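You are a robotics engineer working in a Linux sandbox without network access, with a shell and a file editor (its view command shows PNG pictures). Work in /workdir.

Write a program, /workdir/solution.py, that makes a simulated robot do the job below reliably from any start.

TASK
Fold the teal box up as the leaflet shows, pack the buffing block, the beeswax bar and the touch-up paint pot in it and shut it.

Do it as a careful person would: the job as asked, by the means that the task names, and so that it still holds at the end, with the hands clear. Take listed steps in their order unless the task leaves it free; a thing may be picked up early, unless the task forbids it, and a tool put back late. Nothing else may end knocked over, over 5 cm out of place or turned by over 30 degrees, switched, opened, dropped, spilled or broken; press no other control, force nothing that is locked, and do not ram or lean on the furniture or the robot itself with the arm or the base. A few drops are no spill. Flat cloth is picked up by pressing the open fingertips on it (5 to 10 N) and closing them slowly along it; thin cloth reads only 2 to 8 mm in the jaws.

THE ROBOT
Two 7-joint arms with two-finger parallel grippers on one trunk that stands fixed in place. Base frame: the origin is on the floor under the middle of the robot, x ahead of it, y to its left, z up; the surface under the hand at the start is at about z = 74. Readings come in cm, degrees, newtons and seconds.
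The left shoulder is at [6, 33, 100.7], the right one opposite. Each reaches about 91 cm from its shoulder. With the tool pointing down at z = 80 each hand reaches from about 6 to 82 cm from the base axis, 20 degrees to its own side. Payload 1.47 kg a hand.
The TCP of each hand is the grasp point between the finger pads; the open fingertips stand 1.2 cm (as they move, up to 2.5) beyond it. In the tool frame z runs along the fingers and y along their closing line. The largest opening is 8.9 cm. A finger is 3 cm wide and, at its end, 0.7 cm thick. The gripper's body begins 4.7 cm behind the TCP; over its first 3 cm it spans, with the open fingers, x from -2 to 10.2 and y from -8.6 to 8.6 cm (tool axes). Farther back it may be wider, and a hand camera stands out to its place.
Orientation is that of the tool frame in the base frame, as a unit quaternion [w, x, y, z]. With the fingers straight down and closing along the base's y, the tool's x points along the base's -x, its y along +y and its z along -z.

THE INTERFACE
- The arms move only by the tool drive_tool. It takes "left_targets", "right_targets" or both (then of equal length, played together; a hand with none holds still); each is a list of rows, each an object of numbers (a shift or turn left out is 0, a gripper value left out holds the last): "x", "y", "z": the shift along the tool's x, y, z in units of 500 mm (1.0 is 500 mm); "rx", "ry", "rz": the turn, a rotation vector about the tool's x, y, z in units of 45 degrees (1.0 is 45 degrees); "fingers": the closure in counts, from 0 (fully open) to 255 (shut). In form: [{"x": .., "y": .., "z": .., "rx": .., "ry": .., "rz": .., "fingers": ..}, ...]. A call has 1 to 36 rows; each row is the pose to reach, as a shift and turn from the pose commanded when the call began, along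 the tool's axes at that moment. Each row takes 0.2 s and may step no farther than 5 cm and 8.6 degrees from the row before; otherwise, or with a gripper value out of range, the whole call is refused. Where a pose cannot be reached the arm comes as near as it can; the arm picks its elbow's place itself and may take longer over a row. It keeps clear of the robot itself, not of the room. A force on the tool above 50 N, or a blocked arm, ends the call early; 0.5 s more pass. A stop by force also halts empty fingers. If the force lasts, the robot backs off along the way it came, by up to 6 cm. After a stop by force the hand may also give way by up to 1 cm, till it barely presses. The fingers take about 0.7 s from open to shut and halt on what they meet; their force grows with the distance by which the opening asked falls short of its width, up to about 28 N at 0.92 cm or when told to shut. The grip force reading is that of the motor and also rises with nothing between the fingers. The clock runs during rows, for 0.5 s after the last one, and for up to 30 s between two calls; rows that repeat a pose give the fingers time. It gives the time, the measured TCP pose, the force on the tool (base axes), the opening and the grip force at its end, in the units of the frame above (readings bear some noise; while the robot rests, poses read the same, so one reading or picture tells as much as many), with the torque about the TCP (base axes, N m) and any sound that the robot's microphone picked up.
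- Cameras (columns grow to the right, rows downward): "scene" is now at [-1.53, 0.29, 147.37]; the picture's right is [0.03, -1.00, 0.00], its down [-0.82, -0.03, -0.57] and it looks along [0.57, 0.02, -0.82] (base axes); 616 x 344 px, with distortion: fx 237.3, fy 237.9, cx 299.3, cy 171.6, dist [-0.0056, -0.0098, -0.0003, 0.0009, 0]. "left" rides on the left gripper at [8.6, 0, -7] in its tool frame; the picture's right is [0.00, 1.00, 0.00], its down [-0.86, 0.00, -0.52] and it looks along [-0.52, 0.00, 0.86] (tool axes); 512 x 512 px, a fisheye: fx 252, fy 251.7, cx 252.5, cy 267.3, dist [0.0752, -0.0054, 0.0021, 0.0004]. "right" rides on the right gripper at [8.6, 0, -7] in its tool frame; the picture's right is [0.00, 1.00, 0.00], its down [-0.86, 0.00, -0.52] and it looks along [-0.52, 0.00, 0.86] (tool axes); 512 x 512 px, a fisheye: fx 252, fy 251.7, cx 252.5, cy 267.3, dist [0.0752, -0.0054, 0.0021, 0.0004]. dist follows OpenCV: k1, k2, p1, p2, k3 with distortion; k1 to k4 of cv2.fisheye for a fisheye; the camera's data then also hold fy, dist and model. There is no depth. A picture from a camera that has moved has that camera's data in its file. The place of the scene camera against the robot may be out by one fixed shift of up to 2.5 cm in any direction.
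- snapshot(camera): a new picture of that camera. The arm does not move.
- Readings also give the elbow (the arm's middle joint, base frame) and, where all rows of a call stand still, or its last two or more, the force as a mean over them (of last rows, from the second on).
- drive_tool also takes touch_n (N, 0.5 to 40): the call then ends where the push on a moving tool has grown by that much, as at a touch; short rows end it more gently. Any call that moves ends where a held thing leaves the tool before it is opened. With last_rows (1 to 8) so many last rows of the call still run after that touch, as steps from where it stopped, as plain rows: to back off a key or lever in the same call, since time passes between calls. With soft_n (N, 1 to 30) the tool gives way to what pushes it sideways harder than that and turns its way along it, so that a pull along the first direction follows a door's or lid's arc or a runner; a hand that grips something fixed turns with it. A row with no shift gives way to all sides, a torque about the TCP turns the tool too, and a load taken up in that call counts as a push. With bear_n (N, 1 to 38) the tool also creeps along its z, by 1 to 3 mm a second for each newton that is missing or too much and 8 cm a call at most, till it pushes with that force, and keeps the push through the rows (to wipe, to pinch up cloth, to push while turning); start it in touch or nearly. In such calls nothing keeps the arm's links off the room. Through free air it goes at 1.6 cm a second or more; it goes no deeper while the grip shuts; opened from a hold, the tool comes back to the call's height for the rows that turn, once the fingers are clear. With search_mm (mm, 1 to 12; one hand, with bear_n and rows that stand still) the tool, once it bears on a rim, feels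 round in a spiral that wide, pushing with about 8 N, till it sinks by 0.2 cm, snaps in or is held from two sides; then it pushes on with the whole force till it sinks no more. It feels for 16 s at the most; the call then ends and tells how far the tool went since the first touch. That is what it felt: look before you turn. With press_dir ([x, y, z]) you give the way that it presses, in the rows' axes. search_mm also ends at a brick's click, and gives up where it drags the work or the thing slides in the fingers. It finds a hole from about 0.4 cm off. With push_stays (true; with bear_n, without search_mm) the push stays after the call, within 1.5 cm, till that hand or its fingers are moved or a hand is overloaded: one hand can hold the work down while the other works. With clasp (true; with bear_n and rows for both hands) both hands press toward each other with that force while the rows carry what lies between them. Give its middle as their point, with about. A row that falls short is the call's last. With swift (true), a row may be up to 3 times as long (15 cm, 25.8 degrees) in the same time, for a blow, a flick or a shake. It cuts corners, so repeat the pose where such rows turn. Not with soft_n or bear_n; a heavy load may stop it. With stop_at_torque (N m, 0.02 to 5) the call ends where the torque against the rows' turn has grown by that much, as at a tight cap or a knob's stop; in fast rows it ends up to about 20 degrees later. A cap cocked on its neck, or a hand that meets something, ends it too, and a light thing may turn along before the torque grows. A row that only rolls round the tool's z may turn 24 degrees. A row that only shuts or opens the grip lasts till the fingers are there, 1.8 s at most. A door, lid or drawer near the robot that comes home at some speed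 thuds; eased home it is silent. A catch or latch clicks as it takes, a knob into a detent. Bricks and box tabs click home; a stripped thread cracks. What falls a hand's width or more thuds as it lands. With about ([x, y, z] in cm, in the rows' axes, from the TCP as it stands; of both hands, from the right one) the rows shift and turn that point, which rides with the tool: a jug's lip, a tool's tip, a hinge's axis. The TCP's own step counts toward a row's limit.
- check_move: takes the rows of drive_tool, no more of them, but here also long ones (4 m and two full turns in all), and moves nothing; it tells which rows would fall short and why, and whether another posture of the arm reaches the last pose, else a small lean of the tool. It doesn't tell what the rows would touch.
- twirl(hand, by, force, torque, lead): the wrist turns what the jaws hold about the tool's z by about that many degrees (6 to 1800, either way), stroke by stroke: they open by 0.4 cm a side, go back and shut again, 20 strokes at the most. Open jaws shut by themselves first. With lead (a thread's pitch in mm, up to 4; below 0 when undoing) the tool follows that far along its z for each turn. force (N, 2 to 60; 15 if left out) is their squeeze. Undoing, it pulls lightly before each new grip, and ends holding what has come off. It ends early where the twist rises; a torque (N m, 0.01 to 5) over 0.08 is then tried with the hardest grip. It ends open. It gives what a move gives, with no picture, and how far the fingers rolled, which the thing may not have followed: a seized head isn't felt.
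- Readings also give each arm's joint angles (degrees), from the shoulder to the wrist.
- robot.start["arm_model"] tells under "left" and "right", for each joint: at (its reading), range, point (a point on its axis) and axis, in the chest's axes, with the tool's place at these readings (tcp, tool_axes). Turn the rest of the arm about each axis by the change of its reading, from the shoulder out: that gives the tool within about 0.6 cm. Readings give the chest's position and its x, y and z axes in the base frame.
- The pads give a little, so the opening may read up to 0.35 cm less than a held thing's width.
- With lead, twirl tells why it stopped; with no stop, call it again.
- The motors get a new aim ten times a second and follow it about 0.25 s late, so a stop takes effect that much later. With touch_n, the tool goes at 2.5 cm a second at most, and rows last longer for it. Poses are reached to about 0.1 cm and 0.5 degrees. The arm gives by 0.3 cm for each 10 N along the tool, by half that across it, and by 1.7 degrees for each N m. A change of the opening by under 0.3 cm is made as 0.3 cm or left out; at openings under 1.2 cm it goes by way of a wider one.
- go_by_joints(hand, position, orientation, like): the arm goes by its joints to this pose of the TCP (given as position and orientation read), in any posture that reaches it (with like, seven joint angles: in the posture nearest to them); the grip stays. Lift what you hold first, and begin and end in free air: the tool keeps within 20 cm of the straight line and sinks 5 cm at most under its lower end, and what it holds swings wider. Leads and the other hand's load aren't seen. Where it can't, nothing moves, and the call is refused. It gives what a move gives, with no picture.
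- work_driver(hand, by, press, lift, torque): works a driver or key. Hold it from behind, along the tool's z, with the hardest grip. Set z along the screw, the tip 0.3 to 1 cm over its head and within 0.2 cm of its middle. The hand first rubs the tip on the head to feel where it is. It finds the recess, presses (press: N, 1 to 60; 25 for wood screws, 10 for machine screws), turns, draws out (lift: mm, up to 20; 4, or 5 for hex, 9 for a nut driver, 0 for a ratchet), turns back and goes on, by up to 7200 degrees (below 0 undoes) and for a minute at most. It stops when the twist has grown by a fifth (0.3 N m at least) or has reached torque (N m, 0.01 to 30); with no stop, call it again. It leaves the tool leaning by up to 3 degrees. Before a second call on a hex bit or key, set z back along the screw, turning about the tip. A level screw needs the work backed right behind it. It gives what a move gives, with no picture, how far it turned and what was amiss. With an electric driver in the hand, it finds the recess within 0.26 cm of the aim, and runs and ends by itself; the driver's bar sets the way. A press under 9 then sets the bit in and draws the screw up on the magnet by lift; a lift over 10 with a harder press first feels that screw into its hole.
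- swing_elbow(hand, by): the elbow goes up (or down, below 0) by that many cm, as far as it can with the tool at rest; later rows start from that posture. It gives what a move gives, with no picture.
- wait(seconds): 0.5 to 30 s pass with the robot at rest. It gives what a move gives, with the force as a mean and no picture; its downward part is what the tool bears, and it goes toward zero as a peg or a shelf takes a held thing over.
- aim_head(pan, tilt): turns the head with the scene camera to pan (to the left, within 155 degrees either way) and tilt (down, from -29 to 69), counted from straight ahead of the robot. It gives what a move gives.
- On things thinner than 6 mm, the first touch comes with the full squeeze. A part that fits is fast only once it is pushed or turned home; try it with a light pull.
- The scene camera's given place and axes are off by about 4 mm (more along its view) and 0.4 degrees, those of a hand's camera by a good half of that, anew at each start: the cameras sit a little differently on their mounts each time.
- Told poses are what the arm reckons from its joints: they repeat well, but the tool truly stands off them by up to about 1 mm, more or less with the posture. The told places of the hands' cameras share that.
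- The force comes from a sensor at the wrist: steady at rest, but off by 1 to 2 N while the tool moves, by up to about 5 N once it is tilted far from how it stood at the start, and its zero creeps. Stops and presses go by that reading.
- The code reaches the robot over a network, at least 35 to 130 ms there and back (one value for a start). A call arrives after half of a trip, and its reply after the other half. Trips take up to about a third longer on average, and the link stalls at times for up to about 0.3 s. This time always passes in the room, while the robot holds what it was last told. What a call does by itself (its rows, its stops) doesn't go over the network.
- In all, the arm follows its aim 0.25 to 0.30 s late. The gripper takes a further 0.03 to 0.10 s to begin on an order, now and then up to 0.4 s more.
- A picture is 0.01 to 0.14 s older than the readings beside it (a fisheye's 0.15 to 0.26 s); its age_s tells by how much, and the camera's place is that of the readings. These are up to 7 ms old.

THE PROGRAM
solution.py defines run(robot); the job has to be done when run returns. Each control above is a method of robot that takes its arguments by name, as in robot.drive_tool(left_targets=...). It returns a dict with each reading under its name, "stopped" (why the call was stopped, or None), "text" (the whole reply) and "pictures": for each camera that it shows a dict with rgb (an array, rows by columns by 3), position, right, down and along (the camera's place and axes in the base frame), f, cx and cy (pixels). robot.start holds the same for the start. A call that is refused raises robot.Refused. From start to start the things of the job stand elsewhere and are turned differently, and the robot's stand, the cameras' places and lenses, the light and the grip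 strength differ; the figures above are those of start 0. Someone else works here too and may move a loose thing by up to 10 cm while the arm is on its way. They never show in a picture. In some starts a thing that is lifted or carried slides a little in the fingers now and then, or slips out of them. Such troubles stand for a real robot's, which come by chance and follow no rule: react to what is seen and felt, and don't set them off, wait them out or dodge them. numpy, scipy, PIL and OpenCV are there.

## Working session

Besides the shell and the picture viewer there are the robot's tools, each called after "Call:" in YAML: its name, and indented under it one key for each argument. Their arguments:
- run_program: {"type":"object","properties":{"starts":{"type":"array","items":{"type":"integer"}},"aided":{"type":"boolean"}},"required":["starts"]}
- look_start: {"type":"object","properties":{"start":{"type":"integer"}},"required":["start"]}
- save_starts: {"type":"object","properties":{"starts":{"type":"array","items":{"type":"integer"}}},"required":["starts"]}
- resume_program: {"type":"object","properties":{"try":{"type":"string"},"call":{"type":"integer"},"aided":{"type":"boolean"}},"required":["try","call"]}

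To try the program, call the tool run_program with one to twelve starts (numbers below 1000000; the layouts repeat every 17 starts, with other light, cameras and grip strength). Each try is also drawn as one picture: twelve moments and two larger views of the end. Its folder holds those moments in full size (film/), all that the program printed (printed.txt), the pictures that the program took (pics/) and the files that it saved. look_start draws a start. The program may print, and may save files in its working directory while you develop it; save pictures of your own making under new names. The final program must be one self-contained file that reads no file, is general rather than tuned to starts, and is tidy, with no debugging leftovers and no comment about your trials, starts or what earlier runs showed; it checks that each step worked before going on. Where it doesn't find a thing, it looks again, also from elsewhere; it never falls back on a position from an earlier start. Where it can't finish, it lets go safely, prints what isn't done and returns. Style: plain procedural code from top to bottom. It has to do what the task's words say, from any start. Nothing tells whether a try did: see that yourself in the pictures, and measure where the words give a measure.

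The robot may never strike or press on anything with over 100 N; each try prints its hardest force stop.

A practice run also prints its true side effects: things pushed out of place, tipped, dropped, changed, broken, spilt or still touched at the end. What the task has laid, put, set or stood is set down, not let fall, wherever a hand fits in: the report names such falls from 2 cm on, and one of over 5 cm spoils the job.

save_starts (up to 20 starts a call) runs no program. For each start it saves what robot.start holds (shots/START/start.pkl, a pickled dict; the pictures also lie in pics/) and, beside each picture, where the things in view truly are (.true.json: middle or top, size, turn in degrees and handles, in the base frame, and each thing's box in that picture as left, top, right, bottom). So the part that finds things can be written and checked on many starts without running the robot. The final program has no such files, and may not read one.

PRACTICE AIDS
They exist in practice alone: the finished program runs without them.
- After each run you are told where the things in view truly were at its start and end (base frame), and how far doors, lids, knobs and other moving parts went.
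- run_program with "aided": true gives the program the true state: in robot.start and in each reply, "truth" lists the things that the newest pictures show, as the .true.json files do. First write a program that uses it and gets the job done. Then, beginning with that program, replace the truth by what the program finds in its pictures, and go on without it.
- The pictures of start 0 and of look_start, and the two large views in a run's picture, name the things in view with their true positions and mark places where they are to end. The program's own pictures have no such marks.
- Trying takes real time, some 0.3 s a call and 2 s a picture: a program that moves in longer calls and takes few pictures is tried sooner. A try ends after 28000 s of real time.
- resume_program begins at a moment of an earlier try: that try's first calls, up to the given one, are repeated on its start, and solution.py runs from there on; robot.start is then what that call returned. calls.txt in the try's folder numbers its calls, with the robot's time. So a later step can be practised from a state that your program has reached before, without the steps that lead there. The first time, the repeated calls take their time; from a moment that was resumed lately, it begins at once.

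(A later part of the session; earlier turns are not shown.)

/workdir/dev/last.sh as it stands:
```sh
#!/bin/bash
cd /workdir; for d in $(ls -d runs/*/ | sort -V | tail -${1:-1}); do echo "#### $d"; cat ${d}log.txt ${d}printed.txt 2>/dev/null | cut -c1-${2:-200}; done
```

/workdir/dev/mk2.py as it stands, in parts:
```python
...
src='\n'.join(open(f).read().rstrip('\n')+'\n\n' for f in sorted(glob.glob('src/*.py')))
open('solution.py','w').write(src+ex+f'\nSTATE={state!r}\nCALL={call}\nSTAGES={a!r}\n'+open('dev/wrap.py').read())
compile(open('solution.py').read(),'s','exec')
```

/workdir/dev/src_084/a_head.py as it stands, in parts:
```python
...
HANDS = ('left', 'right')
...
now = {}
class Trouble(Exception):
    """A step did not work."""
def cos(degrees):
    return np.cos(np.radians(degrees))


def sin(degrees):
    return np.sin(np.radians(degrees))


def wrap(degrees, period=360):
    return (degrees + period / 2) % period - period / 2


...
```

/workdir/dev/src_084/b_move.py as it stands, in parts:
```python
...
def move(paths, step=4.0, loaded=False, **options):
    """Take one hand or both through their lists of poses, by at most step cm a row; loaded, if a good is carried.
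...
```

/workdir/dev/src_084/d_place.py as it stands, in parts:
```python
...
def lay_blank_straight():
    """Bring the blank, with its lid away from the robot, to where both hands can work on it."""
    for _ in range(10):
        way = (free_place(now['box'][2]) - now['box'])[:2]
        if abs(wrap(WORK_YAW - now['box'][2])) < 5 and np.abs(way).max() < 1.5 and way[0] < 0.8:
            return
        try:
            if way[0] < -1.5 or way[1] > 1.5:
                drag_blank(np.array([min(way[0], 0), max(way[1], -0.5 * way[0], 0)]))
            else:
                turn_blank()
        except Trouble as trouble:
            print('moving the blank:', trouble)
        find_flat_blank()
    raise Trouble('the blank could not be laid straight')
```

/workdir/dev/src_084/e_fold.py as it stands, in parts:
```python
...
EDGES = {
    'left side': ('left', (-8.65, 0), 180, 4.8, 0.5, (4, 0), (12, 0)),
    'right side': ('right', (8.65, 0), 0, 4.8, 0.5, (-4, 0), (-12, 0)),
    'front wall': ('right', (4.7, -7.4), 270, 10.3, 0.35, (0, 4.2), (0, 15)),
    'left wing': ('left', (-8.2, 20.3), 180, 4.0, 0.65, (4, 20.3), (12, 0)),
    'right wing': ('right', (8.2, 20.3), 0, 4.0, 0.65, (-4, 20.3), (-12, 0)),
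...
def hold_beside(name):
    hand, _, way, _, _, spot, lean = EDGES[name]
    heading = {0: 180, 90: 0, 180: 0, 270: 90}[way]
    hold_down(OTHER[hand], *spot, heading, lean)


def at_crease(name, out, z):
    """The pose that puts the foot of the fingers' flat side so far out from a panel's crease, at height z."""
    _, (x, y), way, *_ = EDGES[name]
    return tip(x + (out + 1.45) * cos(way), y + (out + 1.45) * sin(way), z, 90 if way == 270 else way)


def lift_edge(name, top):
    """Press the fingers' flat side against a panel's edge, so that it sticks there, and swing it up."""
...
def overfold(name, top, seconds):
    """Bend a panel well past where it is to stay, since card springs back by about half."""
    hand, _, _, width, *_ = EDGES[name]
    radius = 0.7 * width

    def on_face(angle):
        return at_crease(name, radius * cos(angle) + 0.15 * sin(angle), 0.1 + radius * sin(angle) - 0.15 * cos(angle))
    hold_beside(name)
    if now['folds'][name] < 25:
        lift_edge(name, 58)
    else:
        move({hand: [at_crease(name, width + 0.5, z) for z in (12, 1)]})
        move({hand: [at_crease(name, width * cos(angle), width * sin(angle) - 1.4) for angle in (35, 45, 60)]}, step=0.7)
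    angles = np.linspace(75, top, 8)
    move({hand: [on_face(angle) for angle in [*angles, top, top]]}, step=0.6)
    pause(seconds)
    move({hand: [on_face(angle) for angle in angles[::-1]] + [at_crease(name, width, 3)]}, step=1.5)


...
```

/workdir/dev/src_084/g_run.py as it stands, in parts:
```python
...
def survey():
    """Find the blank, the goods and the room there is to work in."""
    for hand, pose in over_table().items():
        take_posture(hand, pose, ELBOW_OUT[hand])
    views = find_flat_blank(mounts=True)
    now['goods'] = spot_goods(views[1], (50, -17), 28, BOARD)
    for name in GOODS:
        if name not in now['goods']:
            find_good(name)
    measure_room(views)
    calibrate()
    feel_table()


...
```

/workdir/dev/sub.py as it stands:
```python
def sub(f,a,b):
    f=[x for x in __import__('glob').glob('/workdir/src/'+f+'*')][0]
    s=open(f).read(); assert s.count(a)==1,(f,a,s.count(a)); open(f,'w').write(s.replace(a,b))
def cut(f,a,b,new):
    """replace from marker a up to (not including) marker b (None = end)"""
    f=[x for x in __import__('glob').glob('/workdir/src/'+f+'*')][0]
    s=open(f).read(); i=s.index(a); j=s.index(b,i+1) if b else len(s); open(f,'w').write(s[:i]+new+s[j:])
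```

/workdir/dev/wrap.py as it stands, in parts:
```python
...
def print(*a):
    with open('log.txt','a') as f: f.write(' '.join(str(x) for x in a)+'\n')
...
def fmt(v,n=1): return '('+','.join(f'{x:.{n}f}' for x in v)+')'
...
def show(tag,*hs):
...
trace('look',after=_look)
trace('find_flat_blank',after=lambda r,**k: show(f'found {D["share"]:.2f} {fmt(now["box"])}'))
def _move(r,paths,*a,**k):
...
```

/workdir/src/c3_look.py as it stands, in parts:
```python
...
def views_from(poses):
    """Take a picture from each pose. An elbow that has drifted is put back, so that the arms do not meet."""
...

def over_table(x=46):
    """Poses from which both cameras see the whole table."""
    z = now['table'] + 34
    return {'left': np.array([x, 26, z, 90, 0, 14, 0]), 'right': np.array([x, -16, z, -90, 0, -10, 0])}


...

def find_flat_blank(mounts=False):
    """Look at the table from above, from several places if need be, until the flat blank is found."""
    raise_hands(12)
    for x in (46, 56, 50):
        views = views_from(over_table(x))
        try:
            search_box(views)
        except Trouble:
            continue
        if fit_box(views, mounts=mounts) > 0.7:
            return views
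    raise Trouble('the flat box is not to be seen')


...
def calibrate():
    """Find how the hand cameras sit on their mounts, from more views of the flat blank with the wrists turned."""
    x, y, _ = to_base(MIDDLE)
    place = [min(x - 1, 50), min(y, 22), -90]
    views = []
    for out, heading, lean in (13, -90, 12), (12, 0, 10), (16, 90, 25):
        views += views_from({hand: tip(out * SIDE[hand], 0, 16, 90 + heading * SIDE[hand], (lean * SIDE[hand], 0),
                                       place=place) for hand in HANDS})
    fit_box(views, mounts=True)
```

```bash
cd /workdir && python3 dev/brief.py 8
```

```text
#### 086_start21
    room 19.0 73.0 -1.2 {'bar': '(54.1,-15.8,38.0)', 'ock': '(58.3,-22.5,28.0)', 'pot': '(49.7,-9.2,0.0)'}
113 look 0.99 FW~-3/0 WT~5/5 IW~6/-2 WT=5 off=(0.2,-0.1,0.2),0.5,t0
128 look 0.97 FW~22/23 WT~6/8 IW~6/0 FW=23 WT=8
== 128 raise_f (39,18,-84)
318 look 0.98 BW~87/87 LID~91/93 FL~89/87 LB=90 RB=90 BW=87 LID=93 FL=87
marks 1@24 2@32 3@48 4@64 5@81 6@98 7@128 8@163 9@190 10@207 11@217 12@236 13@249 14@294 15@318
#### 086_start22
    room 29.5 90.5 -3.8 {'ock': '(55.2,-26.7,154.5)', 'bar': '(58.0,-19.2,166.0)', 'pot': '(60.8,-11.8,0.0)'}
== 42 lay_bla (46,16,-86) elbow=-45@29(46,-16,108)(39,-12,-18,112)
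319 look 0.99 BW~87/87 LID~91/93 FL~89/86 LB=90 RB=90 BW=87 LID=93 FL=86
marks 1@23 2@42 3@59 4@76 5@95 6@112 7@128 8@164 9@193 10@209 11@220 12@237 13@250 14@295 15@319
#### 086_start23
    room 19.0 79.5 -8.5 {'bar': '(39.7,-18.5,81.0)', 'ock': '(47.4,-20.5,70.0)', 'pot': '(32.1,-16.5,0.0)'}
125 look 0.99 FW~1/4 WT~7/8 IW~9/-1 FW=4 WT=8
140 look 0.98 FW~21/22 WT~6/9 IW~8/0 FW=22
== 140 raise_f (42,16,-85)
327 look 0.99 BW~86/87 LID~91/93 FL~89/87 LB=89 RB=90 BW=87 LID=93 FL=87
marks 1@22 2@38 3@55 4@73 5@91 6@111 7@140 8@175 9@202 10@218 11@229 12@246 13@259 14@304 15@327
#### 086_start24
    room 19.0 75.5 -9.9 {'pot': '(42.6,-29.2,0.0)', 'bar': '(37.0,-23.5,50.5)', 'ock': '(31.4,-17.9,39.5)'}
== 23 survey( (47,5,87) elbow=-49@17(40,-12,92)(52,-20,-29,147)
== 67 lay_bla (42,16,-82) elbow=-46@44(46,-16,108)(47,-13,-25,112)
   ! 77 stopped in row 3 (left hand): the force on the tool passed its limit at 50 N ;  (0,2,-0) (-1,-2,3)
folding the left side: a hand met something
 83 look 1.00 LS~30/29 LF~1/0 LB~1/0 LS=29
 98 look 1.00 LS~92/91 LF~-29/-29 LB~-27/-29 LS=91 LF=-29 LB=-29
== 98 crease( (43,14,-80)
352 look 0.99 BW~87/88 LID~91/93 FL~88/86 LB=90 RB=90 BW=88 LID=93 FL=86
marks 1@23 2@67 3@98 4@113 5@130 6@148 7@163 8@198 9@225 10@241 11@252 12@270 13@283 14@328 15@352
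#### 086_start25
    room 18.5 76.0 -14.7 {'pot': '(44.3,-22.7,0.0)', 'bar': '(36.8,-25.3,114.5)', 'ock': '(29.3,-27.9,103.5)'}
122 look 0.97 FW~1/3 WT~6/9 IW~9/-1 FW=3 WT=9
136 look 0.96 FW~21/22 WT~6/11 IW~9/0 FW=22
== 136 raise_f (42,16,-81)
326 look 0.99 BW~87/88 LID~91/94 FL~89/86 LB=90 BW=88 LID=94 FL=86
marks 1@26 2@43 3@59 4@74 5@92 6@108 7@136 8@170 9@197 10@214 11@225 12@242 13@255 14@302 15@326
#### 086_start26
    room 18.5 69.0 -1.9 {'bar': '(38.4,-16.8,156.5)', 'ock': '(34.5,-23.8,145.0)', 'pot': '(42.4,-9.9,0.0)'}
311 look 0.99 BW~87/88 LID~91/94 FL~88/86 BW=88 LID=94 FL=86
marks 1@26 2@44 3@61 4@76 5@94 6@110 7@124 8@156 9@184 10@200 11@211 12@228 13@241 14@287 15@311
#### 086_start31
    room 29.5 85.5 2.1 {'bar': '(43.8,-13.9,175.5)', 'ock': '(42.5,-21.8,164.5)', 'pot': '(45.2,-5.9,0.0)'}
 35 found 0.98 (51.7,28.1,-28.6)
 43 found 0.99 (48.8,29.7,-29.8)
 52 found 0.98 (48.5,27.3,-39.0)
 61 found 0.99 (47.0,28.2,-39.3)
 70 found 0.97 (50.0,23.1,-54.4)
 78 found 1.00 (46.8,25.0,-54.7)
 87 found 0.99 (44.2,21.3,-82.8)
== 87 lay_bla (44,21,-83) elbow=-47@30(46,-16,108)(53,-14,-31,112)
362 look 0.99 BW~87/87 LID~91/93 FL~89/87 RB=89 BW=87 LID=93 FL=87
marks 1@25 2@87 3@105 4@122 5@141 6@158 7@173 8@207 9@234 10@251 11@262 12@281 13@294 14@339 15@362
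#### 086_start33
    room 29.5 80.5 -4.3 {'bar': '(63.9,-19.5,30.0)', 'pot': '(60.9,-12.3,0.0)', 'ock': '(66.8,-26.9,17.0)'}
== 52 lay_bla (44,16,-82) elbow=-46@32(46,-16,108)(42,-13,-21,112)
   ! 62 stopped in row 4 (left hand): the force on the tool passed its limit at 50 N ;  (1,2,-0) (-1,-2,4)
folding the left side: a hand met something
 68 look 0.99 LS~32/30 LF~1/0 LB~1/0 LS=30
 84 look 0.99 LS~93/90 LF~-25/-26 LB~-24/-26 LS=90 LF=-26 LB=-26
== 84 crease( (45,14,-81)
343 look 0.97 BW~87/88 LID~91/94 FL~88/86 LB=90 RB=90 BW=88 LID=94 FL=86
marks 1@26 2@52 3@84 4@101 5@120 6@138 7@154 8@188 9@216 10@232 11@243 12@261 13@274 14@319 15@343
```

```bash
cd /workdir
cat > dev/x_side.py <<'E'
def probe(name,top=158):
    hand,_,_,width,squeeze,*_=EDGES[name]; radius=0.7*width
    def on_face(angle): return at_crease(name, radius * cos(angle) + 0.15 * sin(angle), 0.1 + radius * sin(angle) - 0.15 * cos(angle))
    hold_beside(name); lift_edge(name,58)
    a=now['pose'][hand].copy(); b=on_face(75)
    for s in np.linspace(0,1,7)[1:]:
        move({hand:[a+s*(b-a)]},step=0.6); now['robot'].snapshot(camera='scene'); show('s',*HANDS)
E
python3 dev/mk2.py 086_start33@52 dev/x_side.py "+probe('left side')"; sed -n 55,66p runs/086_start33/calls.txt | cut -c1-150
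```

```text
runs/086_start33 52
55 103.5 s drive_tool
56 104.3 s drive_tool
57 105.2 s drive_tool
58 106.0 s drive_tool
59 109.1 s drive_tool
60 111.6 s drive_tool
61 115.0 s drive_tool
62 116.3 s drive_tool
63 117.9 s drive_tool
64 120.2 s drive_tool
65 121.2 s go_by_joints
66 122.3 s wait
```

Call:
resume_program:
  try: "runs/086_start33"
  call: 52
  aided: true

```text
start 33: the program ran to its end; ended at 121 s after 21 calls; force stops 0; side effects: care box is still touched; care box left side is still touched; picture: runs/087_start33/film.png
truly, at the start (base frame, cm): teal box middle [52.5, 18.8, 74.1], turned -101.0 degrees; buffing block middle [67.0, -27.2, 75.9], turned 18.0 degrees; teal box inside top [52.7, 18.7, 74.3], turned -101.0 degrees; beeswax bar middle [63.9, -19.8, 75.9], turned 29.0 degrees; touch-up paint pot middle [60.8, -12.4, 76.1], turned 23.0 degrees; teal box front wall middle [42.9, 20.6, 74.1], turned to -0.0 degrees (shut 90.0, open 0.0); teal box wall top middle [40.2, 21.2, 74.1], turned to -0.0 degrees (shut 90.0, open 0.0); teal box inner wall middle [37.6, 21.7, 74.1], turned to 0.0 degrees (shut 90.0, open 0.0); teal box left front ear middle [44.8, 31.5, 74.1], turned to -0.0 degrees (shut 90.0, open 0.0); teal box left side middle [54.7, 29.6, 74.1], turned to 0.0 degrees (shut 90.0, open 0.0); teal box right front ear middle [40.6, 9.8, 74.1], turned to -0.0 degrees (shut 90.0, open 0.0); teal box right side middle [50.4, 7.9, 74.1], turned to 0.0 degrees (shut 90.0, open 0.0); teal box back wall middle [62.2, 16.9, 74.1], turned to -0.0 degrees (shut 90.0, open 0.0); teal box left back ear middle [64.2, 27.7, 74.1], turned to 0.0 degrees (shut 90.0, open 0.0); teal box right back ear middle [60.0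, 6.1, 74.1], turned to 0.0 degrees (shut 90.0, open 0.0); teal box lid middle [71.3, 15.1, 74.1], turned to 0.0 degrees (shut 90.0, open 0.0)
truly, at the end (base frame, cm): teal box middle [44.7, 16.1, 74.1], turned -82.0 degrees; buffing block middle [67.0, -27.2, 75.9], turned 18.0 degrees; teal box inside top [44.9, 16.2, 74.3], turned -82.0 degrees; beeswax bar middle [63.9, -19.8, 75.9], turned 29.0 degrees; touch-up paint pot middle [60.8, -12.4, 76.1], turned 23.0 degrees; teal box left side middle [43.4, 25.3, 76.5], turned to 76.7 degrees (shut 90.0, open 0.0); teal box right side middle [46.3, 5.2, 74.1], turned to 0.1 degrees (shut 90.0, open 0.0); teal box left front ear middle [33.5, 23.8, 76.5], turned to 0.1 degrees (shut 90.0, open 0.0); teal box left back ear middle [53.0, 26.7, 76.5], turned to 0.1 degrees (shut 90.0, open 0.0); teal box front wall middle [35.0, 14.7, 74.2], turned to 0.0 degrees (shut 90.0, open 0.0); teal box back wall middle [54.4, 17.6, 74.1], turned to 0.1 degrees (shut 90.0, open 0.0); teal box right back ear middle [55.9, 6.6, 74.2], turned to 0.3 degrees (shut 90.0, open 0.0); teal box right front ear middle [36.4, 3.8, 74.2], turned to 0.1 degrees (shut 90.0, open 0.0); teal box wall top middle [32.2, 14.3, 74.2], turned to 0.0 degrees (shut 90.0, open 0.0); teal box inner wall middle [29.6, 13.9, 74.2], turned to -0.0 degrees (shut 90.0, open 0.0); teal box lid middle [63.6, 18.9, 74.2], turned to -0.1 degrees (shut 90.0, open 0.0)
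truly, parts that move: teal box front wall turns from 90 (shut) to 0 (open) degrees: -0 at the start, -0 to -0 on the way, 0 at the end; teal box wall top turns from 90 (shut) to 0 (open) degrees: -0 at the start, -0 to -0 on the way, 0 at the end; teal box inner wall turns from 90 (shut) to 0 (open) degrees: 0 at the start, 0 to 0 on the way, -0 at the end; teal box left front ear turns from 90 (shut) to 0 (open) degrees: -0 at the start, -0 to 0.1 on the way, 0.1 at the end; teal box left side turns from 90 (shut) to 0 (open) degrees: 0 at the start, -0.1 to 76.7 on the way, 76.7 at the end; teal box right front ear turns from 90 (shut) to 0 (open) degrees: -0 at the start, -0 to 0.1 on the way, 0.1 at the end; teal box right side turns from 90 (shut) to 0 (open) degrees: 0 at the start, -0.1 to 0.2 on the way, 0.1 at the end; teal box back wall turns from 90 (shut) to 0 (open) degrees: -0 at the start, -0.2 to 0.1 on the way, 0.1 at the end
```

```bash
cd /workdir && dev/last.sh 1 | cut -c1-200
```

```text
#### runs/087_start33/
 58 hold       off=(-0.1,0.3,0.1),0.1,t0 r:(3.5,0.2,0.5)F(6,-1,27)
 59 lift_edge  off=(-0.1,0.3,0.1),0.1,t0 l:(-16.0,-0.0,-0.1)F(-1,0,2)
 60 lift_edge  off=(-0.1,0.3,0.1),0.1,t0 l:(-15.1,-0.1,-0.1)F(-18,-0,5)
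 61 lift_edge  LS=54 off=(0.2,0.3,0.1),0.1,t0 l:(-13.0,-0.2,3.8)F(-11,-4,8)
 62 probe      LS=56 off=(0.2,0.3,0.1),0.1,t0 l:(-12.8,-0.1,4.0)F(-14,-6,13)
 63 s          off=(0.2,0.3,0.1),0.1,t0 l:(-12.8,-0.1,4.0)F(-14,-6,13) r:(3.8,0.3,0.4)F(9,-2,28)
 64 probe      LS=58 off=(0.2,0.3,0.1),0.1,t0 l:(-12.6,-0.1,4.0)F(-15,-7,17)
 65 s          off=(0.2,0.3,0.1),0.1,t0 l:(-12.6,-0.1,4.0)F(-15,-7,17) r:(3.8,0.3,0.4)F(9,-2,28)
 66 probe      LS=68 off=(0.2,0.3,0.1),0.1,t0 l:(-12.0,-0.1,3.4)F(-5,-0,2)
 67 s          off=(0.2,0.3,0.1),0.1,t0 l:(-12.0,-0.1,3.4)F(-5,-0,2) r:(3.8,0.3,0.4)F(9,-2,28)
 68 probe      LS=70 off=(0.2,0.3,0.1),0.1,t0 l:(-11.8,-0.1,3.4)F(-4,0,2)
 69 s          off=(0.2,0.3,0.1),0.1,t0 l:(-11.8,-0.1,3.4)F(-4,0,2) r:(3.8,0.3,0.4)F(9,-2,28)
 70 probe      LS=73 off=(0.2,0.3,0.1),0.1,t0 l:(-11.6,-0.1,3.3)F(-4,-1,2)
 71 s          off=(0.2,0.3,0.1),0.1,t0 l:(-11.6,-0.1,3.3)F(-4,-1,2) r:(3.8,0.3,0.4)F(9,-2,28)
 72 probe      LS=77 off=(0.2,0.3,0.1),0.1,t0 l:(-11.3,-0.1,3.3)F(-4,0,2)
 73 s          off=(0.2,0.3,0.1),0.1,t0 l:(-11.3,-0.1,3.3)F(-4,0,2) r:(3.8,0.3,0.4)F(9,-2,28)
== 73 probe(' (44,16,-82)
```

```bash
cd /workdir && cat > /tmp/e.py <<'E'
exec(open('dev/sub.py').read())
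sub('e_',"""        lift_edge(name, 58)
    else:
        move({hand: [at_crease(name, width + 0.5, z) for z in (12, 1)]})
        move({hand: [at_crease(name, width * cos(angle), width * sin(angle) - 1.4) for angle in (35, 45, 60)]}, step=0.7)
""","""        lift_edge(name, 62)
    move({hand: [at_crease(name, width + 0.7, z) for z in (12, 0.7)]})
    move({hand: [at_crease(name, width * cos(angle), width * sin(angle) - 1.4) for angle in (30, 45, 60)]}, step=0.7)
""")
sub('e_','''"""Bend a panel well past where it is to stay, since card springs back by about half."""''','''"""Get a finger behind a panel and bend it well past where it is to stay, since card springs back by half."""''')
sub('c3',"place = [min(x - 1, 50), min(y, 22), -90]","place = [np.clip(x - 1, 45, 50), np.clip(y, 11, 22), -90]")
sub('c3',"def over_table(x=46):","def over_table(x):")
sub('c3',"def find_flat_blank(mounts=False):","def find_flat_blank(x, mounts=False):")
sub('c3',"""    for x in (46, 56, 50):
        views = views_from(over_table(x))""","""    for ahead in (0, 8, -4):
        views = views_from(over_table(x + ahead))""")
sub('d_',"        find_flat_blank()\n","        find_flat_blank(52)\n")
sub('d_',"for _ in range(10):","for _ in range(14):")
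sub('g_',"over_table().items()","over_table(46).items()")
sub('g_',"find_flat_blank(mounts=True)","find_flat_blank(46, mounts=True)")
s=open('dev/wrap.py').read().replace("after=lambda r,**k: show(f'found","after=lambda r,*a,**k: show(f'found"); open('dev/wrap.py','w').write(s)
E
python3 /tmp/e.py; python3 dev/mk2.py 0:
```

```text
(no output)
```

Call:
run_program:
  starts: [27,28,29,30,32,41]
  aided: true

```text
start 27: the program ran to its end; ended at 711 s after 327 calls; force stops 0; side effects: none; picture: runs/088_start27/film.png
truly, at the start (base frame, cm): teal box middle [42.3, 11.4, 74.1], turned -94.0 degrees; buffing block middle [59.4, -12.2, 75.9], turned 97.0 degrees; teal box inside top [42.5, 11.4, 74.3], turned -94.0 degrees; beeswax bar middle [51.5, -13.8, 75.9], turned 108.0 degrees; touch-up paint pot middle [43.7, -15.5, 76.1], turned 102.0 degrees; small goods board middle [51.5, -13.8, 74.4], turned 102.0 degrees; teal box left side middle [43.1, 22.5, 74.1], turned to 0.0 degrees (shut 90.0, open 0.0); teal box left front ear middle [33.1, 23.1, 74.1], turned to -0.0 degrees (shut 90.0, open 0.0); teal box left back ear middle [52.8, 21.8, 74.1], turned to 0.0 degrees (shut 90.0, open 0.0); teal box front wall middle [32.5, 12.1, 74.1], turned to -0.0 degrees (shut 90.0, open 0.0); teal box back wall middle [52.1, 10.8, 74.1], turned to -0.0 degrees (shut 90.0, open 0.0); teal box wall top middle [29.8, 12.2, 74.1], turned to -0.0 degrees (shut 90.0, open 0.0); teal box right side middle [41.6, 0.4, 74.1], turned to 0.0 degrees (shut 90.0, open 0.0); teal box inner wall middle [27.1, 12.4, 74.1], turned to 0.0 degrees (shut 90.0, open 0.0); teal box right back ear middle [51.4, -0.3, 74.1], turned to 0.0 degrees (shut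 90.0, open 0.0); teal box right front ear middle [31.6, 1.0, 74.1], turned to -0.0 degrees (shut 90.0, open 0.0)
truly, at the end (base frame, cm): teal box wall top middle [39.8, 8.7, 79.0], turned to 85.0 degrees (shut 90.0, open 0.0); teal box lid middle [39.8, 16.5, 78.8], turned to 93.7 degrees (shut 90.0, open 0.0); teal box lid flap middle [39.8, 9.5, 76.7], turned to 86.0 degrees (shut 90.0, open 0.0); teal box inner wall middle [39.8, 9.1, 76.6], turned to 94.1 degrees (shut 90.0, open 0.0); teal box front wall middle [39.8, 8.4, 76.6], turned to 89.4 degrees (shut 90.0, open 0.0); teal box left lid wing middle [31.7, 16.2, 77.0], turned to 93.5 degrees (shut 90.0, open 0.0); teal box right side middle [48.4, 15.8, 76.6], turned to 89.8 degrees (shut 90.0, open 0.0); teal box left side middle [31.1, 15.8, 76.6], turned to 89.8 degrees (shut 90.0, open 0.0); teal box back wall middle [39.8, 23.3, 76.6], turned to 87.5 degrees (shut 90.0, open 0.0); small goods board middle [51.5, -13.8, 74.4], turned 102.0 degrees
truly, parts that move: teal box left side turns from 90 (shut) to 0 (open) degrees: 0 at the start, -0.1 to 149.6 on the way, 89.8 at the end; teal box left front ear turns from 90 (shut) to 0 (open) degrees: -0 at the start, -40.8 to 166.7 on the way, 89.6 at the end; teal box left back ear turns from 90 (shut) to 0 (open) degrees: 0 at the start, -40.7 to 172 on the way, 89.6 at the end; teal box front wall turns from 90 (shut) to 0 (open) degrees: -0 at the start, -0 to 90.5 on the way, 89.4 at the end; teal box back wall turns from 90 (shut) to 0 (open) degrees: -0 at the start, -0.1 to 90.6 on the way, 87.5 at the end; teal box wall top turns from 90 (shut) to 0 (open) degrees: -0 at the start, -0 to 98.3 on the way, 85 at the end; teal box right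 side turns from 90 (shut) to 0 (open) degrees: 0 at the start, -0.1 to 149.1 on the way, 89.8 at the end; teal box inner wall turns from 90 (shut) to 0 (open) degrees: 0 at the start, 0 to 109.7 on the way, 94.1 at the end

start 28: the program ran to its end; ended at 722 s after 330 calls; force stops 0; side effects: none; picture: runs/088_start28/film.png
truly, at the start (base frame, cm): teal box middle [44.6, 9.3, 74.1], turned -98.0 degrees; buffing block middle [51.2, -14.4, 75.9], turned -176.0 degrees; teal box inside top [44.8, 9.3, 74.3], turned -98.0 degrees; beeswax bar middle [52.5, -22.3, 75.9], turned -165.0 degrees; touch-up paint pot middle [53.8, -30.2, 76.1], turned -171.0 degrees; teal box back wall middle [54.3, 7.9, 74.1], turned to -0.0 degrees (shut 90.0, open 0.0); teal box front wall middle [34.9, 10.7, 74.1], turned to -0.0 degrees (shut 90.0, open 0.0); teal box left side middle [46.2, 20.3, 74.1], turned to 0.0 degrees (shut 90.0, open 0.0); teal box right side middle [43.0, -1.6, 74.1], turned to 0.0 degrees (shut 90.0, open 0.0); teal box wall top middle [32.2, 11.1, 74.1], turned to -0.0 degrees (shut 90.0, open 0.0); teal box left back ear middle [55.9, 18.8, 74.1], turned to 0.0 degrees (shut 90.0, open 0.0); teal box right back ear middle [52.7, -3.0, 74.1], turned to 0.0 degrees (shut 90.0, open 0.0); teal box left front ear middle [36.3, 21.7, 74.1], turned to -0.0 degrees (shut 90.0, open 0.0); teal box right front ear middle [33.1, -0.2, 74.1], turned to -0.0 degrees (shut 90.0, open 0.0); teal box inner wall middle [29.5, 11.5, 74.1], turned to 0.0 degrees (shut 90.0, open 0.0); teal box lid middle [63.5, 6.6, 74.1], turned to 0.0 degrees (shut 90.0, open 0.0)
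truly, at the end (base frame, cm): teal box wall top middle [40.0, 8.6, 79.0], turned to 86.6 degrees (shut 90.0, open 0.0); teal box lid middle [40.0, 16.4, 78.8], turned to 93.7 degrees (shut 90.0, open 0.0); teal box lid flap middle [40.0, 9.4, 76.7], turned to 85.9 degrees (shut 90.0, open 0.0); teal box inner wall middle [40.0, 9.0, 76.6], turned to 92.5 degrees (shut 90.0, open 0.0); teal box front wall middle [40.0, 8.3, 76.6], turned to 89.4 degrees (shut 90.0, open 0.0); teal box left side middle [31.4, 15.8, 76.6], turned to 90.6 degrees (shut 90.0, open 0.0); teal box right side middle [48.7, 15.6, 76.6], turned to 89.9 degrees (shut 90.0, open 0.0); teal box back wall middle [40.1, 23.2, 76.6], turned to 87.5 degrees (shut 90.0, open 0.0); small goods board middle [52.5, -22.3, 74.4], turned -171.0 degrees
truly, parts that move: teal box back wall turns from 90 (shut) to 0 (open) degrees: -0 at the start, -0.2 to 90.6 on the way, 87.5 at the end; teal box front wall turns from 90 (shut) to 0 (open) degrees: -0 at the start, -0 to 90.5 on the way, 89.4 at the end; teal box left side turns from 90 (shut) to 0 (open) degrees: 0 at the start, 0 to 151 on the way, 90.6 at the end; teal box right side turns from 90 (shut) to 0 (open) degrees: 0 at the start, 0 to 149.4 on the way, 89.9 at the end; teal box wall top turns from 90 (shut) to 0 (open) degrees: -0 at the start, -0 to 98.3 on the way, 86.6 at the end; teal box left back ear turns from 90 (shut) to 0 (open) degrees: 0 at the start, -46.3 to 172 on the way, 89.5 at the end; teal box right back ear turns from 90 (shut) to 0 (open) degrees: 0 at the start, -40.2 to 172 on the way, 89.4 at the end; teal box left front ear turns from 90 (shut) to 0 (open) degrees: -0 at the start, -46.4 to 170.8 on the way,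 89.6 at the end

start 29: the program ran to its end; ended at 743 s after 344 calls; force stops 1, the hardest at 50 N; side effects: none; picture: runs/088_start29/film.png
truly, at the start (base frame, cm): teal box middle [52.6, 18.2, 74.1], turned 26.0 degrees; buffing block middle [44.7, -11.4, 75.9], turned 140.0 degrees; teal box inside top [52.5, 18.4, 74.3], turned 26.0 degrees; beeswax bar middle [40.1, -17.9, 75.9], turned 151.0 degrees; touch-up paint pot middle [35.4, -24.4, 76.1], turned 145.0 degrees; small goods board middle [40.1, -17.9, 74.4], turned 145.0 degrees; teal box left back ear middle [38.4, 22.1, 74.1], turned to 0.0 degrees (shut 90.0, open 0.0); teal box left side middle [42.7, 13.3, 74.1], turned to 0.0 degrees (shut 90.0, open 0.0); teal box back wall middle [48.2, 27.0, 74.1], turned to -0.0 degrees (shut 90.0, open 0.0); teal box left lid wing middle [35.0, 31.2, 74.1], turned to 0.0 degrees (shut 90.0, open 0.0); teal box left front ear middle [47.1, 4.4, 74.1], turned to -0.0 degrees (shut 90.0, open 0.0); teal box lid middle [44.1, 35.4, 74.1], turned to 0.0 degrees (shut 90.0, open 0.0); teal box front wall middle [56.9, 9.4, 74.1], turned to -0.0 degrees (shut 90.0, open 0.0); teal box wall top middle [58.2, 7.0, 74.1], turned to -0.0 degrees (shut 90.0, open 0.0); teal box right back ear middle [58.2, 31.9, 74.1], turned to 0.0 degrees (shut 90.0, open 0.0); teal box right side middle [62.5, 23.1, 74.1], turned to 0.0 degrees (shut 90.0, open 0.0)
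truly, at the end (base frame, cm): teal box wall top middle [40.0, 8.7, 79.0], turned to 84.7 degrees (shut 90.0, open 0.0); teal box lid middle [40.1, 16.5, 78.9], turned to 93.2 degrees (shut 90.0, open 0.0); teal box lid flap middle [40.0, 9.5, 76.8], turned to 86.5 degrees (shut 90.0, open 0.0); teal box inner wall middle [40.0, 9.1, 76.6], turned to 94.4 degrees (shut 90.0, open 0.0); teal box front wall middle [40.0, 8.4, 76.6], turned to 89.4 degrees (shut 90.0, open 0.0); teal box right side middle [48.7, 15.7, 76.6], turned to 91.3 degrees (shut 90.0, open 0.0); teal box left side middle [31.4, 15.9, 76.6], turned to 90.7 degrees (shut 90.0, open 0.0); teal box back wall middle [40.1, 23.3, 76.6], turned to 87.5 degrees (shut 90.0, open 0.0); small goods board middle [40.1, -17.9, 74.4], turned 145.0 degrees; care kit box leaflet middle [82.7, 1.9, 87.3], turned -86.0 degrees
truly, parts that move: teal box left back ear turns from 90 (shut) to 0 (open) degrees: 0 at the start, -47.6 to 172 on the way, 89.9 at the end; teal box left side turns from 90 (shut) to 0 (open) degrees: 0 at the start, -0.1 to 151.4 on the way, 90.7 at the end; teal box back wall turns from 90 (shut) to 0 (open) degrees: -0 at the start, -0.1 to 90.6 on the way, 87.5 at the end; teal box left lid wing turns from 90 (shut) to 0 (open) degrees: 0 at the start, 0 to 172 on the way, 93.8 at the end; teal box left front ear turns from 90 (shut) to 0 (open) degrees: -0 at the start, -47.6 to 170.7 on the way, 89.6 at the end; teal box lid turns from 90 (shut) to 0 (open) degrees: 0 at the start, -22.1 to 93.2 on the way, 93.2 at the end; teal box front wall turns from 90 (shut) to 0 (open) degrees: -0 at the start, -0 to 90.6 on the way, 89.4 at the end; teal box wall top turns from 90 (shut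) to 0 (open) degrees: -0 at the start, -0 to 98.5 on the way, 84.7 at the end

start 30: the program ran to its end; ended at 769 s after 355 calls; force stops 1, the hardest at 50 N; side effects: none; picture: runs/088_start30/film.png
truly, at the start (base frame, cm): teal box middle [41.1, 15.9, 74.1], turned -113.0 degrees; buffing block middle [54.2, -10.2, 75.9], turned 142.0 degrees; teal box inside top [41.2, 15.9, 74.3], turned -113.0 degrees; beeswax bar middle [49.8, -16.9, 75.9], turned 153.0 degrees; touch-up paint pot middle [45.4, -23.6, 76.1], turned 147.0 degrees; teal box back wall middle [50.1, 12.1, 74.1], turned to -0.0 degrees (shut 90.0, open 0.0); small goods board middle [49.8, -16.9, 74.4], turned 147.0 degrees; teal box right side middle [36.8, 5.7, 74.1], turned to 0.0 degrees (shut 90.0, open 0.0); teal box right back ear middle [45.8, 2.0, 74.1], turned to 0.0 degrees (shut 90.0, open 0.0); teal box left side middle [45.4, 26.1, 74.1], turned to 0.0 degrees (shut 90.0, open 0.0); teal box left back ear middle [54.4, 22.3, 74.1], turned to 0.0 degrees (shut 90.0, open 0.0); teal box lid middle [58.7, 8.5, 74.1], turned to 0.0 degrees (shut 90.0, open 0.0); teal box front wall middle [32.0, 19.8, 74.1], turned to -0.0 degrees (shut 90.0, open 0.0); teal box right lid wing middle [55.1, -0.9, 74.1], turned to 0.0 degrees (shut 90.0, open 0.0); teal box right front ear middle [27.6, 9.7, 74.1], turned to -0.0 degrees (shut 90.0, open 0.0); teal box wall top middle [29.5, 20.8, 74.1], turned to -0.0 degrees (shut 90.0, open 0.0)
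truly, at the end (base frame, cm): teal box wall top middle [39.8, 8.7, 79.0], turned to 85.5 degrees (shut 90.0, open 0.0); teal box lid middle [39.8, 16.6, 78.8], turned to 93.4 degrees (shut 90.0, open 0.0); teal box lid flap middle [39.8, 9.6, 76.8], turned to 86.3 degrees (shut 90.0, open 0.0); teal box inner wall middle [39.8, 9.1, 76.6], turned to 93.7 degrees (shut 90.0, open 0.0); teal box front wall middle [39.8, 8.4, 76.6], turned to 89.4 degrees (shut 90.0, open 0.0); teal box left lid wing middle [31.8, 16.3, 77.0], turned to 93.9 degrees (shut 90.0, open 0.0); teal box left side middle [31.2, 15.8, 76.6], turned to 89.9 degrees (shut 90.0, open 0.0); teal box right side middle [48.5, 15.9, 76.6], turned to 89.7 degrees (shut 90.0, open 0.0); teal box back wall middle [39.8, 23.4, 76.6], turned to 87.5 degrees (shut 90.0, open 0.0); small goods board middle [49.8, -16.9, 74.4], turned 147.0 degrees
truly, parts that move: teal box back wall turns from 90 (shut) to 0 (open) degrees: -0 at the start, -0.4 to 90.6 on the way, 87.5 at the end; teal box right side turns from 90 (shut) to 0 (open) degrees: 0 at the start, 0 to 147.6 on the way, 89.7 at the end; teal box right back ear turns from 90 (shut) to 0 (open) degrees: 0 at the start, -32.2 to 172 on the way, 89.4 at the end; teal box left side turns from 90 (shut) to 0 (open) degrees: 0 at the start, -0.1 to 153.1 on the way, 89.9 at the end; teal box left back ear turns from 90 (shut) to 0 (open) degrees: 0 at the start, -53.6 to 172 on the way, 89.4 at the end; teal box lid turns from 90 (shut) to 0 (open) degrees: 0 at the start, -24 to 93.4 on the way, 93.4 at the end; teal box front wall turns from 90 (shut) to 0 (open) degrees: -0 at the start, -0 to 90.5 on the way, 89.4 at the end; teal box right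 lid wing turns from 90 (shut) to 0 (open) degrees: 0 at the start, -0.1 to 172 on the way, 102.5 at the end

start 32: the program ran to its end; ended at 708 s after 326 calls; force stops 1, the hardest at 50 N; side effects: none; picture: runs/088_start32/film.png
truly, at the start (base frame, cm): teal box middle [43.1, 10.7, 74.1], turned -49.0 degrees; buffing block middle [35.0, -23.9, 75.9], turned -56.0 degrees; teal box inside top [43.2, 10.8, 74.3], turned -49.0 degrees; beeswax bar middle [41.2, -18.8, 75.9], turned -45.0 degrees; touch-up paint pot middle [47.3, -13.7, 76.1], turned -51.0 degrees; small goods board middle [41.2, -18.8, 74.4], turned -51.0 degrees; teal box front wall middle [35.7, 4.3, 74.1], turned to -0.0 degrees (shut 90.0, open 0.0); teal box wall top middle [33.6, 2.5, 74.1], turned to -0.0 degrees (shut 90.0, open 0.0); teal box inner wall middle [31.6, 0.7, 74.1], turned to 0.0 degrees (shut 90.0, open 0.0); teal box right front ear middle [42.8, -4.2, 74.1], turned to -0.0 degrees (shut 90.0, open 0.0); teal box right side middle [50.4, 2.4, 74.1], turned to 0.0 degrees (shut 90.0, open 0.0); teal box left front ear middle [28.3, 12.5, 74.1], turned to -0.0 degrees (shut 90.0, open 0.0); teal box left side middle [35.8, 19.1, 74.1], turned to 0.0 degrees (shut 90.0, open 0.0); teal box back wall middle [50.5, 17.2, 74.1], turned to -0.0 degrees (shut 90.0, open 0.0); teal box right back ear middle [57.7, 8.8, 74.1], turned to 0.0 degrees (shut 90.0, open 0.0); teal box left back ear middle [43.2, 25.5, 74.1], turned to 0.0 degrees (shut 90.0, open 0.0)
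truly, at the end (base frame, cm): teal box wall top middle [39.9, 8.4, 79.0], turned to 84.8 degrees (shut 90.0, open 0.0); teal box lid middle [40.1, 16.2, 78.8], turned to 93.4 degrees (shut 90.0, open 0.0); teal box lid flap middle [39.9, 9.2, 76.8], turned to 86.3 degrees (shut 90.0, open 0.0); teal box inner wall middle [39.9, 8.7, 76.6], turned to 94.3 degrees (shut 90.0, open 0.0); teal box front wall middle [39.9, 8.0, 76.6], turned to 89.4 degrees (shut 90.0, open 0.0); teal box right side middle [48.6, 15.3, 76.6], turned to 90.8 degrees (shut 90.0, open 0.0); teal box left side middle [31.4, 15.7, 76.6], turned to 91.3 degrees (shut 90.0, open 0.0); teal box back wall middle [40.2, 23.0, 76.6], turned to 87.5 degrees (shut 90.0, open 0.0); small goods board middle [41.2, -18.8, 74.4], turned -51.0 degrees; care kit box leaflet middle [83.8, 4.6, 87.3], turned -99.0 degrees
truly, parts that move: teal box front wall turns from 90 (shut) to 0 (open) degrees: -0 at the start, -0 to 90.6 on the way, 89.4 at the end; teal box wall top turns from 90 (shut) to 0 (open) degrees: -0 at the start, -0 to 98.6 on the way, 84.8 at the end; teal box inner wall turns from 90 (shut) to 0 (open) degrees: 0 at the start, 0 to 109.1 on the way, 94.3 at the end; teal box right front ear turns from 90 (shut) to 0 (open) degrees: -0 at the start, -47.7 to 171.8 on the way, 89.6 at the end; teal box right side turns from 90 (shut) to 0 (open) degrees: 0 at the start, -0.1 to 151.4 on the way, 90.8 at the end; teal box left front ear turns from 90 (shut) to 0 (open) degrees: -0 at the start, -51.5 to 168.9 on the way, 89.6 at the end; teal box left side turns from 90 (shut) to 0 (open) degrees: 0 at the start, -0.2 to 152.4 on the way, 91.3 at the end; teal box back wall turns from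 90 (shut) to 0 (open) degrees: -0 at the start, -0.2 to 90.6 on the way, 87.5 at the end

start 41: the program ran to its end; ended at 778 s after 357 calls; force stops 1, the hardest at 50 N; side effects: none; picture: runs/088_start41/film.png
truly, at the start (base frame, cm): teal box middle [46.7, 4.6, 74.1], turned 87.0 degrees; buffing block middle [31.2, -17.7, 75.9], turned -140.0 degrees; teal box inside top [46.5, 4.6, 74.3], turned 87.0 degrees; beeswax bar middle [36.8, -23.4, 75.9], turned -129.0 degrees; touch-up paint pot middle [42.4, -29.1, 76.1], turned -135.0 degrees; teal box right side middle [47.3, 15.7, 74.1], turned to 0.0 degrees (shut 90.0, open 0.0); teal box right back ear middle [37.6, 16.2, 74.1], turned to 0.0 degrees (shut 90.0, open 0.0); teal box back wall middle [36.8, 5.2, 74.1], turned to -0.0 degrees (shut 90.0, open 0.0); teal box right front ear middle [57.3, 15.0, 74.1], turned to -0.0 degrees (shut 90.0, open 0.0); teal box front wall middle [56.5, 4.0, 74.1], turned to -0.0 degrees (shut 90.0, open 0.0); teal box wall top middle [59.2, 3.9, 74.1], turned to -0.0 degrees (shut 90.0, open 0.0); teal box right lid wing middle [27.9, 15.8, 74.1], turned to 0.0 degrees (shut 90.0, open 0.0); teal box left side middle [46.0, -6.4, 74.1], turned to 0.0 degrees (shut 90.0, open 0.0); teal box lid middle [27.6, 5.7, 74.1], turned to -0.0 degrees (shut 90.0, open 0.0); teal box inner wall middle [61.9, 3.7, 74.1], turned to 0.0 degrees (shut 90.0, open 0.0); teal box left back ear middle [36.2, -5.8, 74.1], turned to 0.0 degrees (shut 90.0, open 0.0)
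truly, at the end (base frame, cm): teal box middle [39.8, 15.7, 74.1], turned 0.0 degrees; teal box wall top middle [39.8, 8.6, 79.0], turned to 85.2 degrees (shut 90.0, open 0.0); teal box lid middle [39.8, 16.4, 78.8], turned to 93.7 degrees (shut 90.0, open 0.0); teal box lid flap middle [39.8, 9.5, 76.7], turned to 86.0 degrees (shut 90.0, open 0.0); teal box inner wall middle [39.8, 9.0, 76.6], turned to 93.9 degrees (shut 90.0, open 0.0); teal box front wall middle [39.8, 8.3, 76.6], turned to 89.4 degrees (shut 90.0, open 0.0); teal box left lid wing middle [31.7, 16.2, 77.0], turned to 93.8 degrees (shut 90.0, open 0.0); teal box left side middle [31.2, 15.8, 76.6], turned to 90.1 degrees (shut 90.0, open 0.0); teal box right side middle [48.4, 15.7, 76.6], turned to 90.0 degrees (shut 90.0, open 0.0); teal box back wall middle [39.8, 23.3, 76.6], turned to 87.5 degrees (shut 90.0, open 0.0); small goods board middle [36.8, -23.4, 74.4], turned -135.0 degrees
truly, parts that move: teal box right side turns from 90 (shut) to 0 (open) degrees: 0 at the start, -0.1 to 149.9 on the way, 90 at the end; teal box right back ear turns from 90 (shut) to 0 (open) degrees: 0 at the start, -42 to 172 on the way, 89.4 at the end; teal box back wall turns from 90 (shut) to 0 (open) degrees: -0 at the start, -0.3 to 90.6 on the way, 87.5 at the end; teal box right front ear turns from 90 (shut) to 0 (open) degrees: -0 at the start, -42.1 to 171.5 on the way, 89.6 at the end; teal box front wall turns from 90 (shut) to 0 (open) degrees: -0 at the start, -0 to 90.5 on the way, 89.4 at the end; teal box wall top turns from 90 (shut) to 0 (open) degrees: -0 at the start, -0 to 98.4 on the way, 85.2 at the end; teal box right lid wing turns from 90 (shut) to 0 (open) degrees: 0 at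 the start, 0 to 172 on the way, 102.4 at the end; teal box left side turns from 90 (shut) to 0 (open) degrees: 0 at the start, -0.1 to 150.3 on the way, 90.1 at the end
```

```bash
cd /workdir && python3 dev/brief.py 6 | grep -v "^marks\|room"
```

```text
#### 088_start27
327 look 0.99 BW~87/88 LID~91/94 FL~89/86 RB=89 BW=88 LID=94 FL=86
#### 088_start28
330 look 1.00 BW~86/88 LID~91/94 FL~89/86 LB=90 RB=89 BW=88 LID=94 FL=86
#### 088_start29
 34 found 0.99 (52.2,19.8,26.4)
   ! 37 stopped in row 4 (left hand): the force on the tool passed its limit at 50 N ;  (-0,0,0) (0,-1,0)
moving the blank: a hand met something
 43 found 1.00 (51.6,19.5,22.4)
 54 found 1.00 (42.3,18.9,-49.9)
 63 found 1.00 (39.4,16.1,-82.1)
== 63 lay_bla (39,16,-82)
344 look 0.97 BW~86/88 LID~91/93 FL~89/86 BW=88 LID=93 FL=86
#### 088_start30
   ! 27 stopped in row 5 (left hand): the force on the tool passed its limit at 50 N ;  (-0,0,0) (-0,0,1)
moving the blank: a hand met something
 32 found 1.00 (41.5,18.2,-114.7)
 40 found 0.99 (41.9,22.1,-117.9) off=(-0.2,-0.1,0.1),-0.1,t0
 48 found 0.99 (42.1,23.3,-119.0)
 56 found 0.99 (41.3,16.3,-81.7) off=(-0.2,0.1,0.2),-0.3,t0
== 56 lay_bla (41,16,-82)
143 look 0.98 FW~0/3 WT~9/10 IW~8/-1 FW=3 WT=10
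159 look 0.97 FW~19/22 WT~10/11 IW~7/0 FW=22
== 159 raise_f (40,16,-81)
355 look 0.99 BW~85/88 LID~92/93 FL~89/86 RB=89 BW=88 LID=93 FL=86
#### 088_start32
   ! 26 stopped in row 6 (right hand): the force on the tool passed its limit at 50 N ;  (-1,0,2) (-0,-0,2)
moving the blank: a hand met something
 31 found 1.00 (43.1,13.8,-50.1)
 39 found 1.00 (42.6,16.5,-50.9)
 47 found 1.00 (39.4,16.0,-82.1)
== 47 lay_bla (39,16,-82)
326 look 0.98 BW~87/88 LID~91/93 FL~89/86 RB=90 BW=88 LID=93 FL=86
#### 088_start41
 31 found 0.98 (47.4,14.9,88.6)
 39 found 0.97 (47.6,16.1,88.7)
 48 found 1.00 (53.0,13.6,40.1)
   ! 51 stopped in row 4 (left hand): the force on the tool passed its limit at 50 N ;  (0,0,0) (0,-0,0)
moving the blank: a hand met something
 56 found 0.99 (52.8,13.5,35.9)
 66 found 1.00 (44.3,12.9,-49.7)
 74 found 1.00 (42.0,16.0,-81.9)
== 74 lay_bla (42,16,-82)
357 look 0.99 BW~86/88 LID~91/94 FL~89/86 BW=88 LID=94 FL=86
```

```bash
cd /workdir; grep -H "passed its limit" runs/0[78]*/log.txt | cut -c1-140; for s in 30 32 29 41; do head -5 runs/088_start$s/log.txt | cut -c1-130| grep -v room; done; sed -n 24,28p runs/088_start30/calls.txt;  sed -n 34,38p runs/088_start29/calls.txt
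```

```text
runs/075_start7/log.txt:   ! 284 stopped in row 14 (left hand): the force on the tool passed its limit at 61 N ;  (-1,4,2) (0,-3,2)
runs/086_start24/log.txt:   ! 77 stopped in row 3 (left hand): the force on the tool passed its limit at 50 N ;  (0,2,-0) (-1,-2,3)
runs/086_start33/log.txt:   ! 62 stopped in row 4 (left hand): the force on the tool passed its limit at 50 N ;  (1,2,-0) (-1,-2,4)
runs/088_start29/log.txt:   ! 37 stopped in row 4 (left hand): the force on the tool passed its limit at 50 N ;  (-0,0,0) (0,-1,0)
runs/088_start30/log.txt:   ! 27 stopped in row 5 (left hand): the force on the tool passed its limit at 50 N ;  (-0,0,0) (-0,0,1)
runs/088_start32/log.txt:   ! 26 stopped in row 6 (right hand): the force on the tool passed its limit at 50 N ;  (-1,0,2) (-0,-0,2)
runs/088_start41/log.txt:   ! 51 stopped in row 4 (left hand): the force on the tool passed its limit at 50 N ;  (0,0,0) (0,-0,0)
  8 found 1.00 (41.2,15.5,-112.9) off=(-0.3,-0.3,0.1),-0.1,t0
 22 calib 0.99 (-0.08,0.19,-0.12,-0.08,-0.11,-0.27) (-0.22,0.32,0.34,0.04,0.28,-0.22)
== 24 survey( (41,16,-113)
   ! 27 stopped in row 5 (left hand): the force on the tool passed its limit at 50 N ;  (-0,0,0) (-0,0,1)
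  7 found 1.00 (43.2,10.9,-48.9) off=(0.0,-0.2,0.1),-0.1,t0
 21 calib 0.99 (0.22,-0.03,0.18,-0.18,-0.15,0.49) (0.36,-0.15,0.08,0.08,-0.19,0.43)
== 23 survey( (43,11,-49)
   ! 26 stopped in row 6 (right hand): the force on the tool passed its limit at 50 N ;  (-1,0,2) (-0,-0,2)
  8 found 1.00 (52.5,18.2,26.3)
 23 calib 0.98 (0.20,-0.02,-0.27,-0.12,0.26,-0.21) (0.05,0.04,0.21,0.26,-0.09,0.03)
== 25 survey( (53,18,26)
 34 found 0.99 (52.2,19.8,26.4)
  7 found 0.99 (46.6,4.8,86.6) off=(-0.2,-0.1,0.1),0.4,t0
 21 calib 0.99 (0.23,-0.13,0.29,-0.01,0.26,-0.08) (0.18,0.19,-0.44,-0.06,0.07,-0.11)
== 23 survey( (47,5,87)
 31 found 0.98 (47.4,14.9,88.6)
24 42.5 s drive_tool
25 49.0 s drive_tool
26 50.2 s drive_tool
27 51.8 s drive_tool
28 53.2 s drive_tool
34 60.2 s snapshot
35 67.4 s drive_tool
36 69.4 s drive_tool
37 70.5 s drive_tool
38 72.9 s drive_tool
```

```bash
cd /workdir && cat > dev/x_rows.py <<'E'
_mv=move
def move(paths,step=4.0,**k):
    import traceback
    n=traceback.extract_stack()[-3].name
    P=list(zip(*paths.values()))
    if n=='turn_blank' and len(P)==19:
        a={h:now['pose'][h].copy() for h in paths}
        for s in np.linspace(0,1,9)[1:]:
            _mv({h:[a[h]+s*(paths[h][0]-a[h])] for h in paths},step); show('row',*HANDS); print('      ',[fmt(now['reply'][h+'_joint angles'],0) for h in HANDS])
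        raise Trouble('end')
    return _mv(paths,step,**k)
E
python3 dev/mk2.py 088_start29@34 dev/x_rows.py "+turn_blank()"
```

```text
runs/088_start29 34
```

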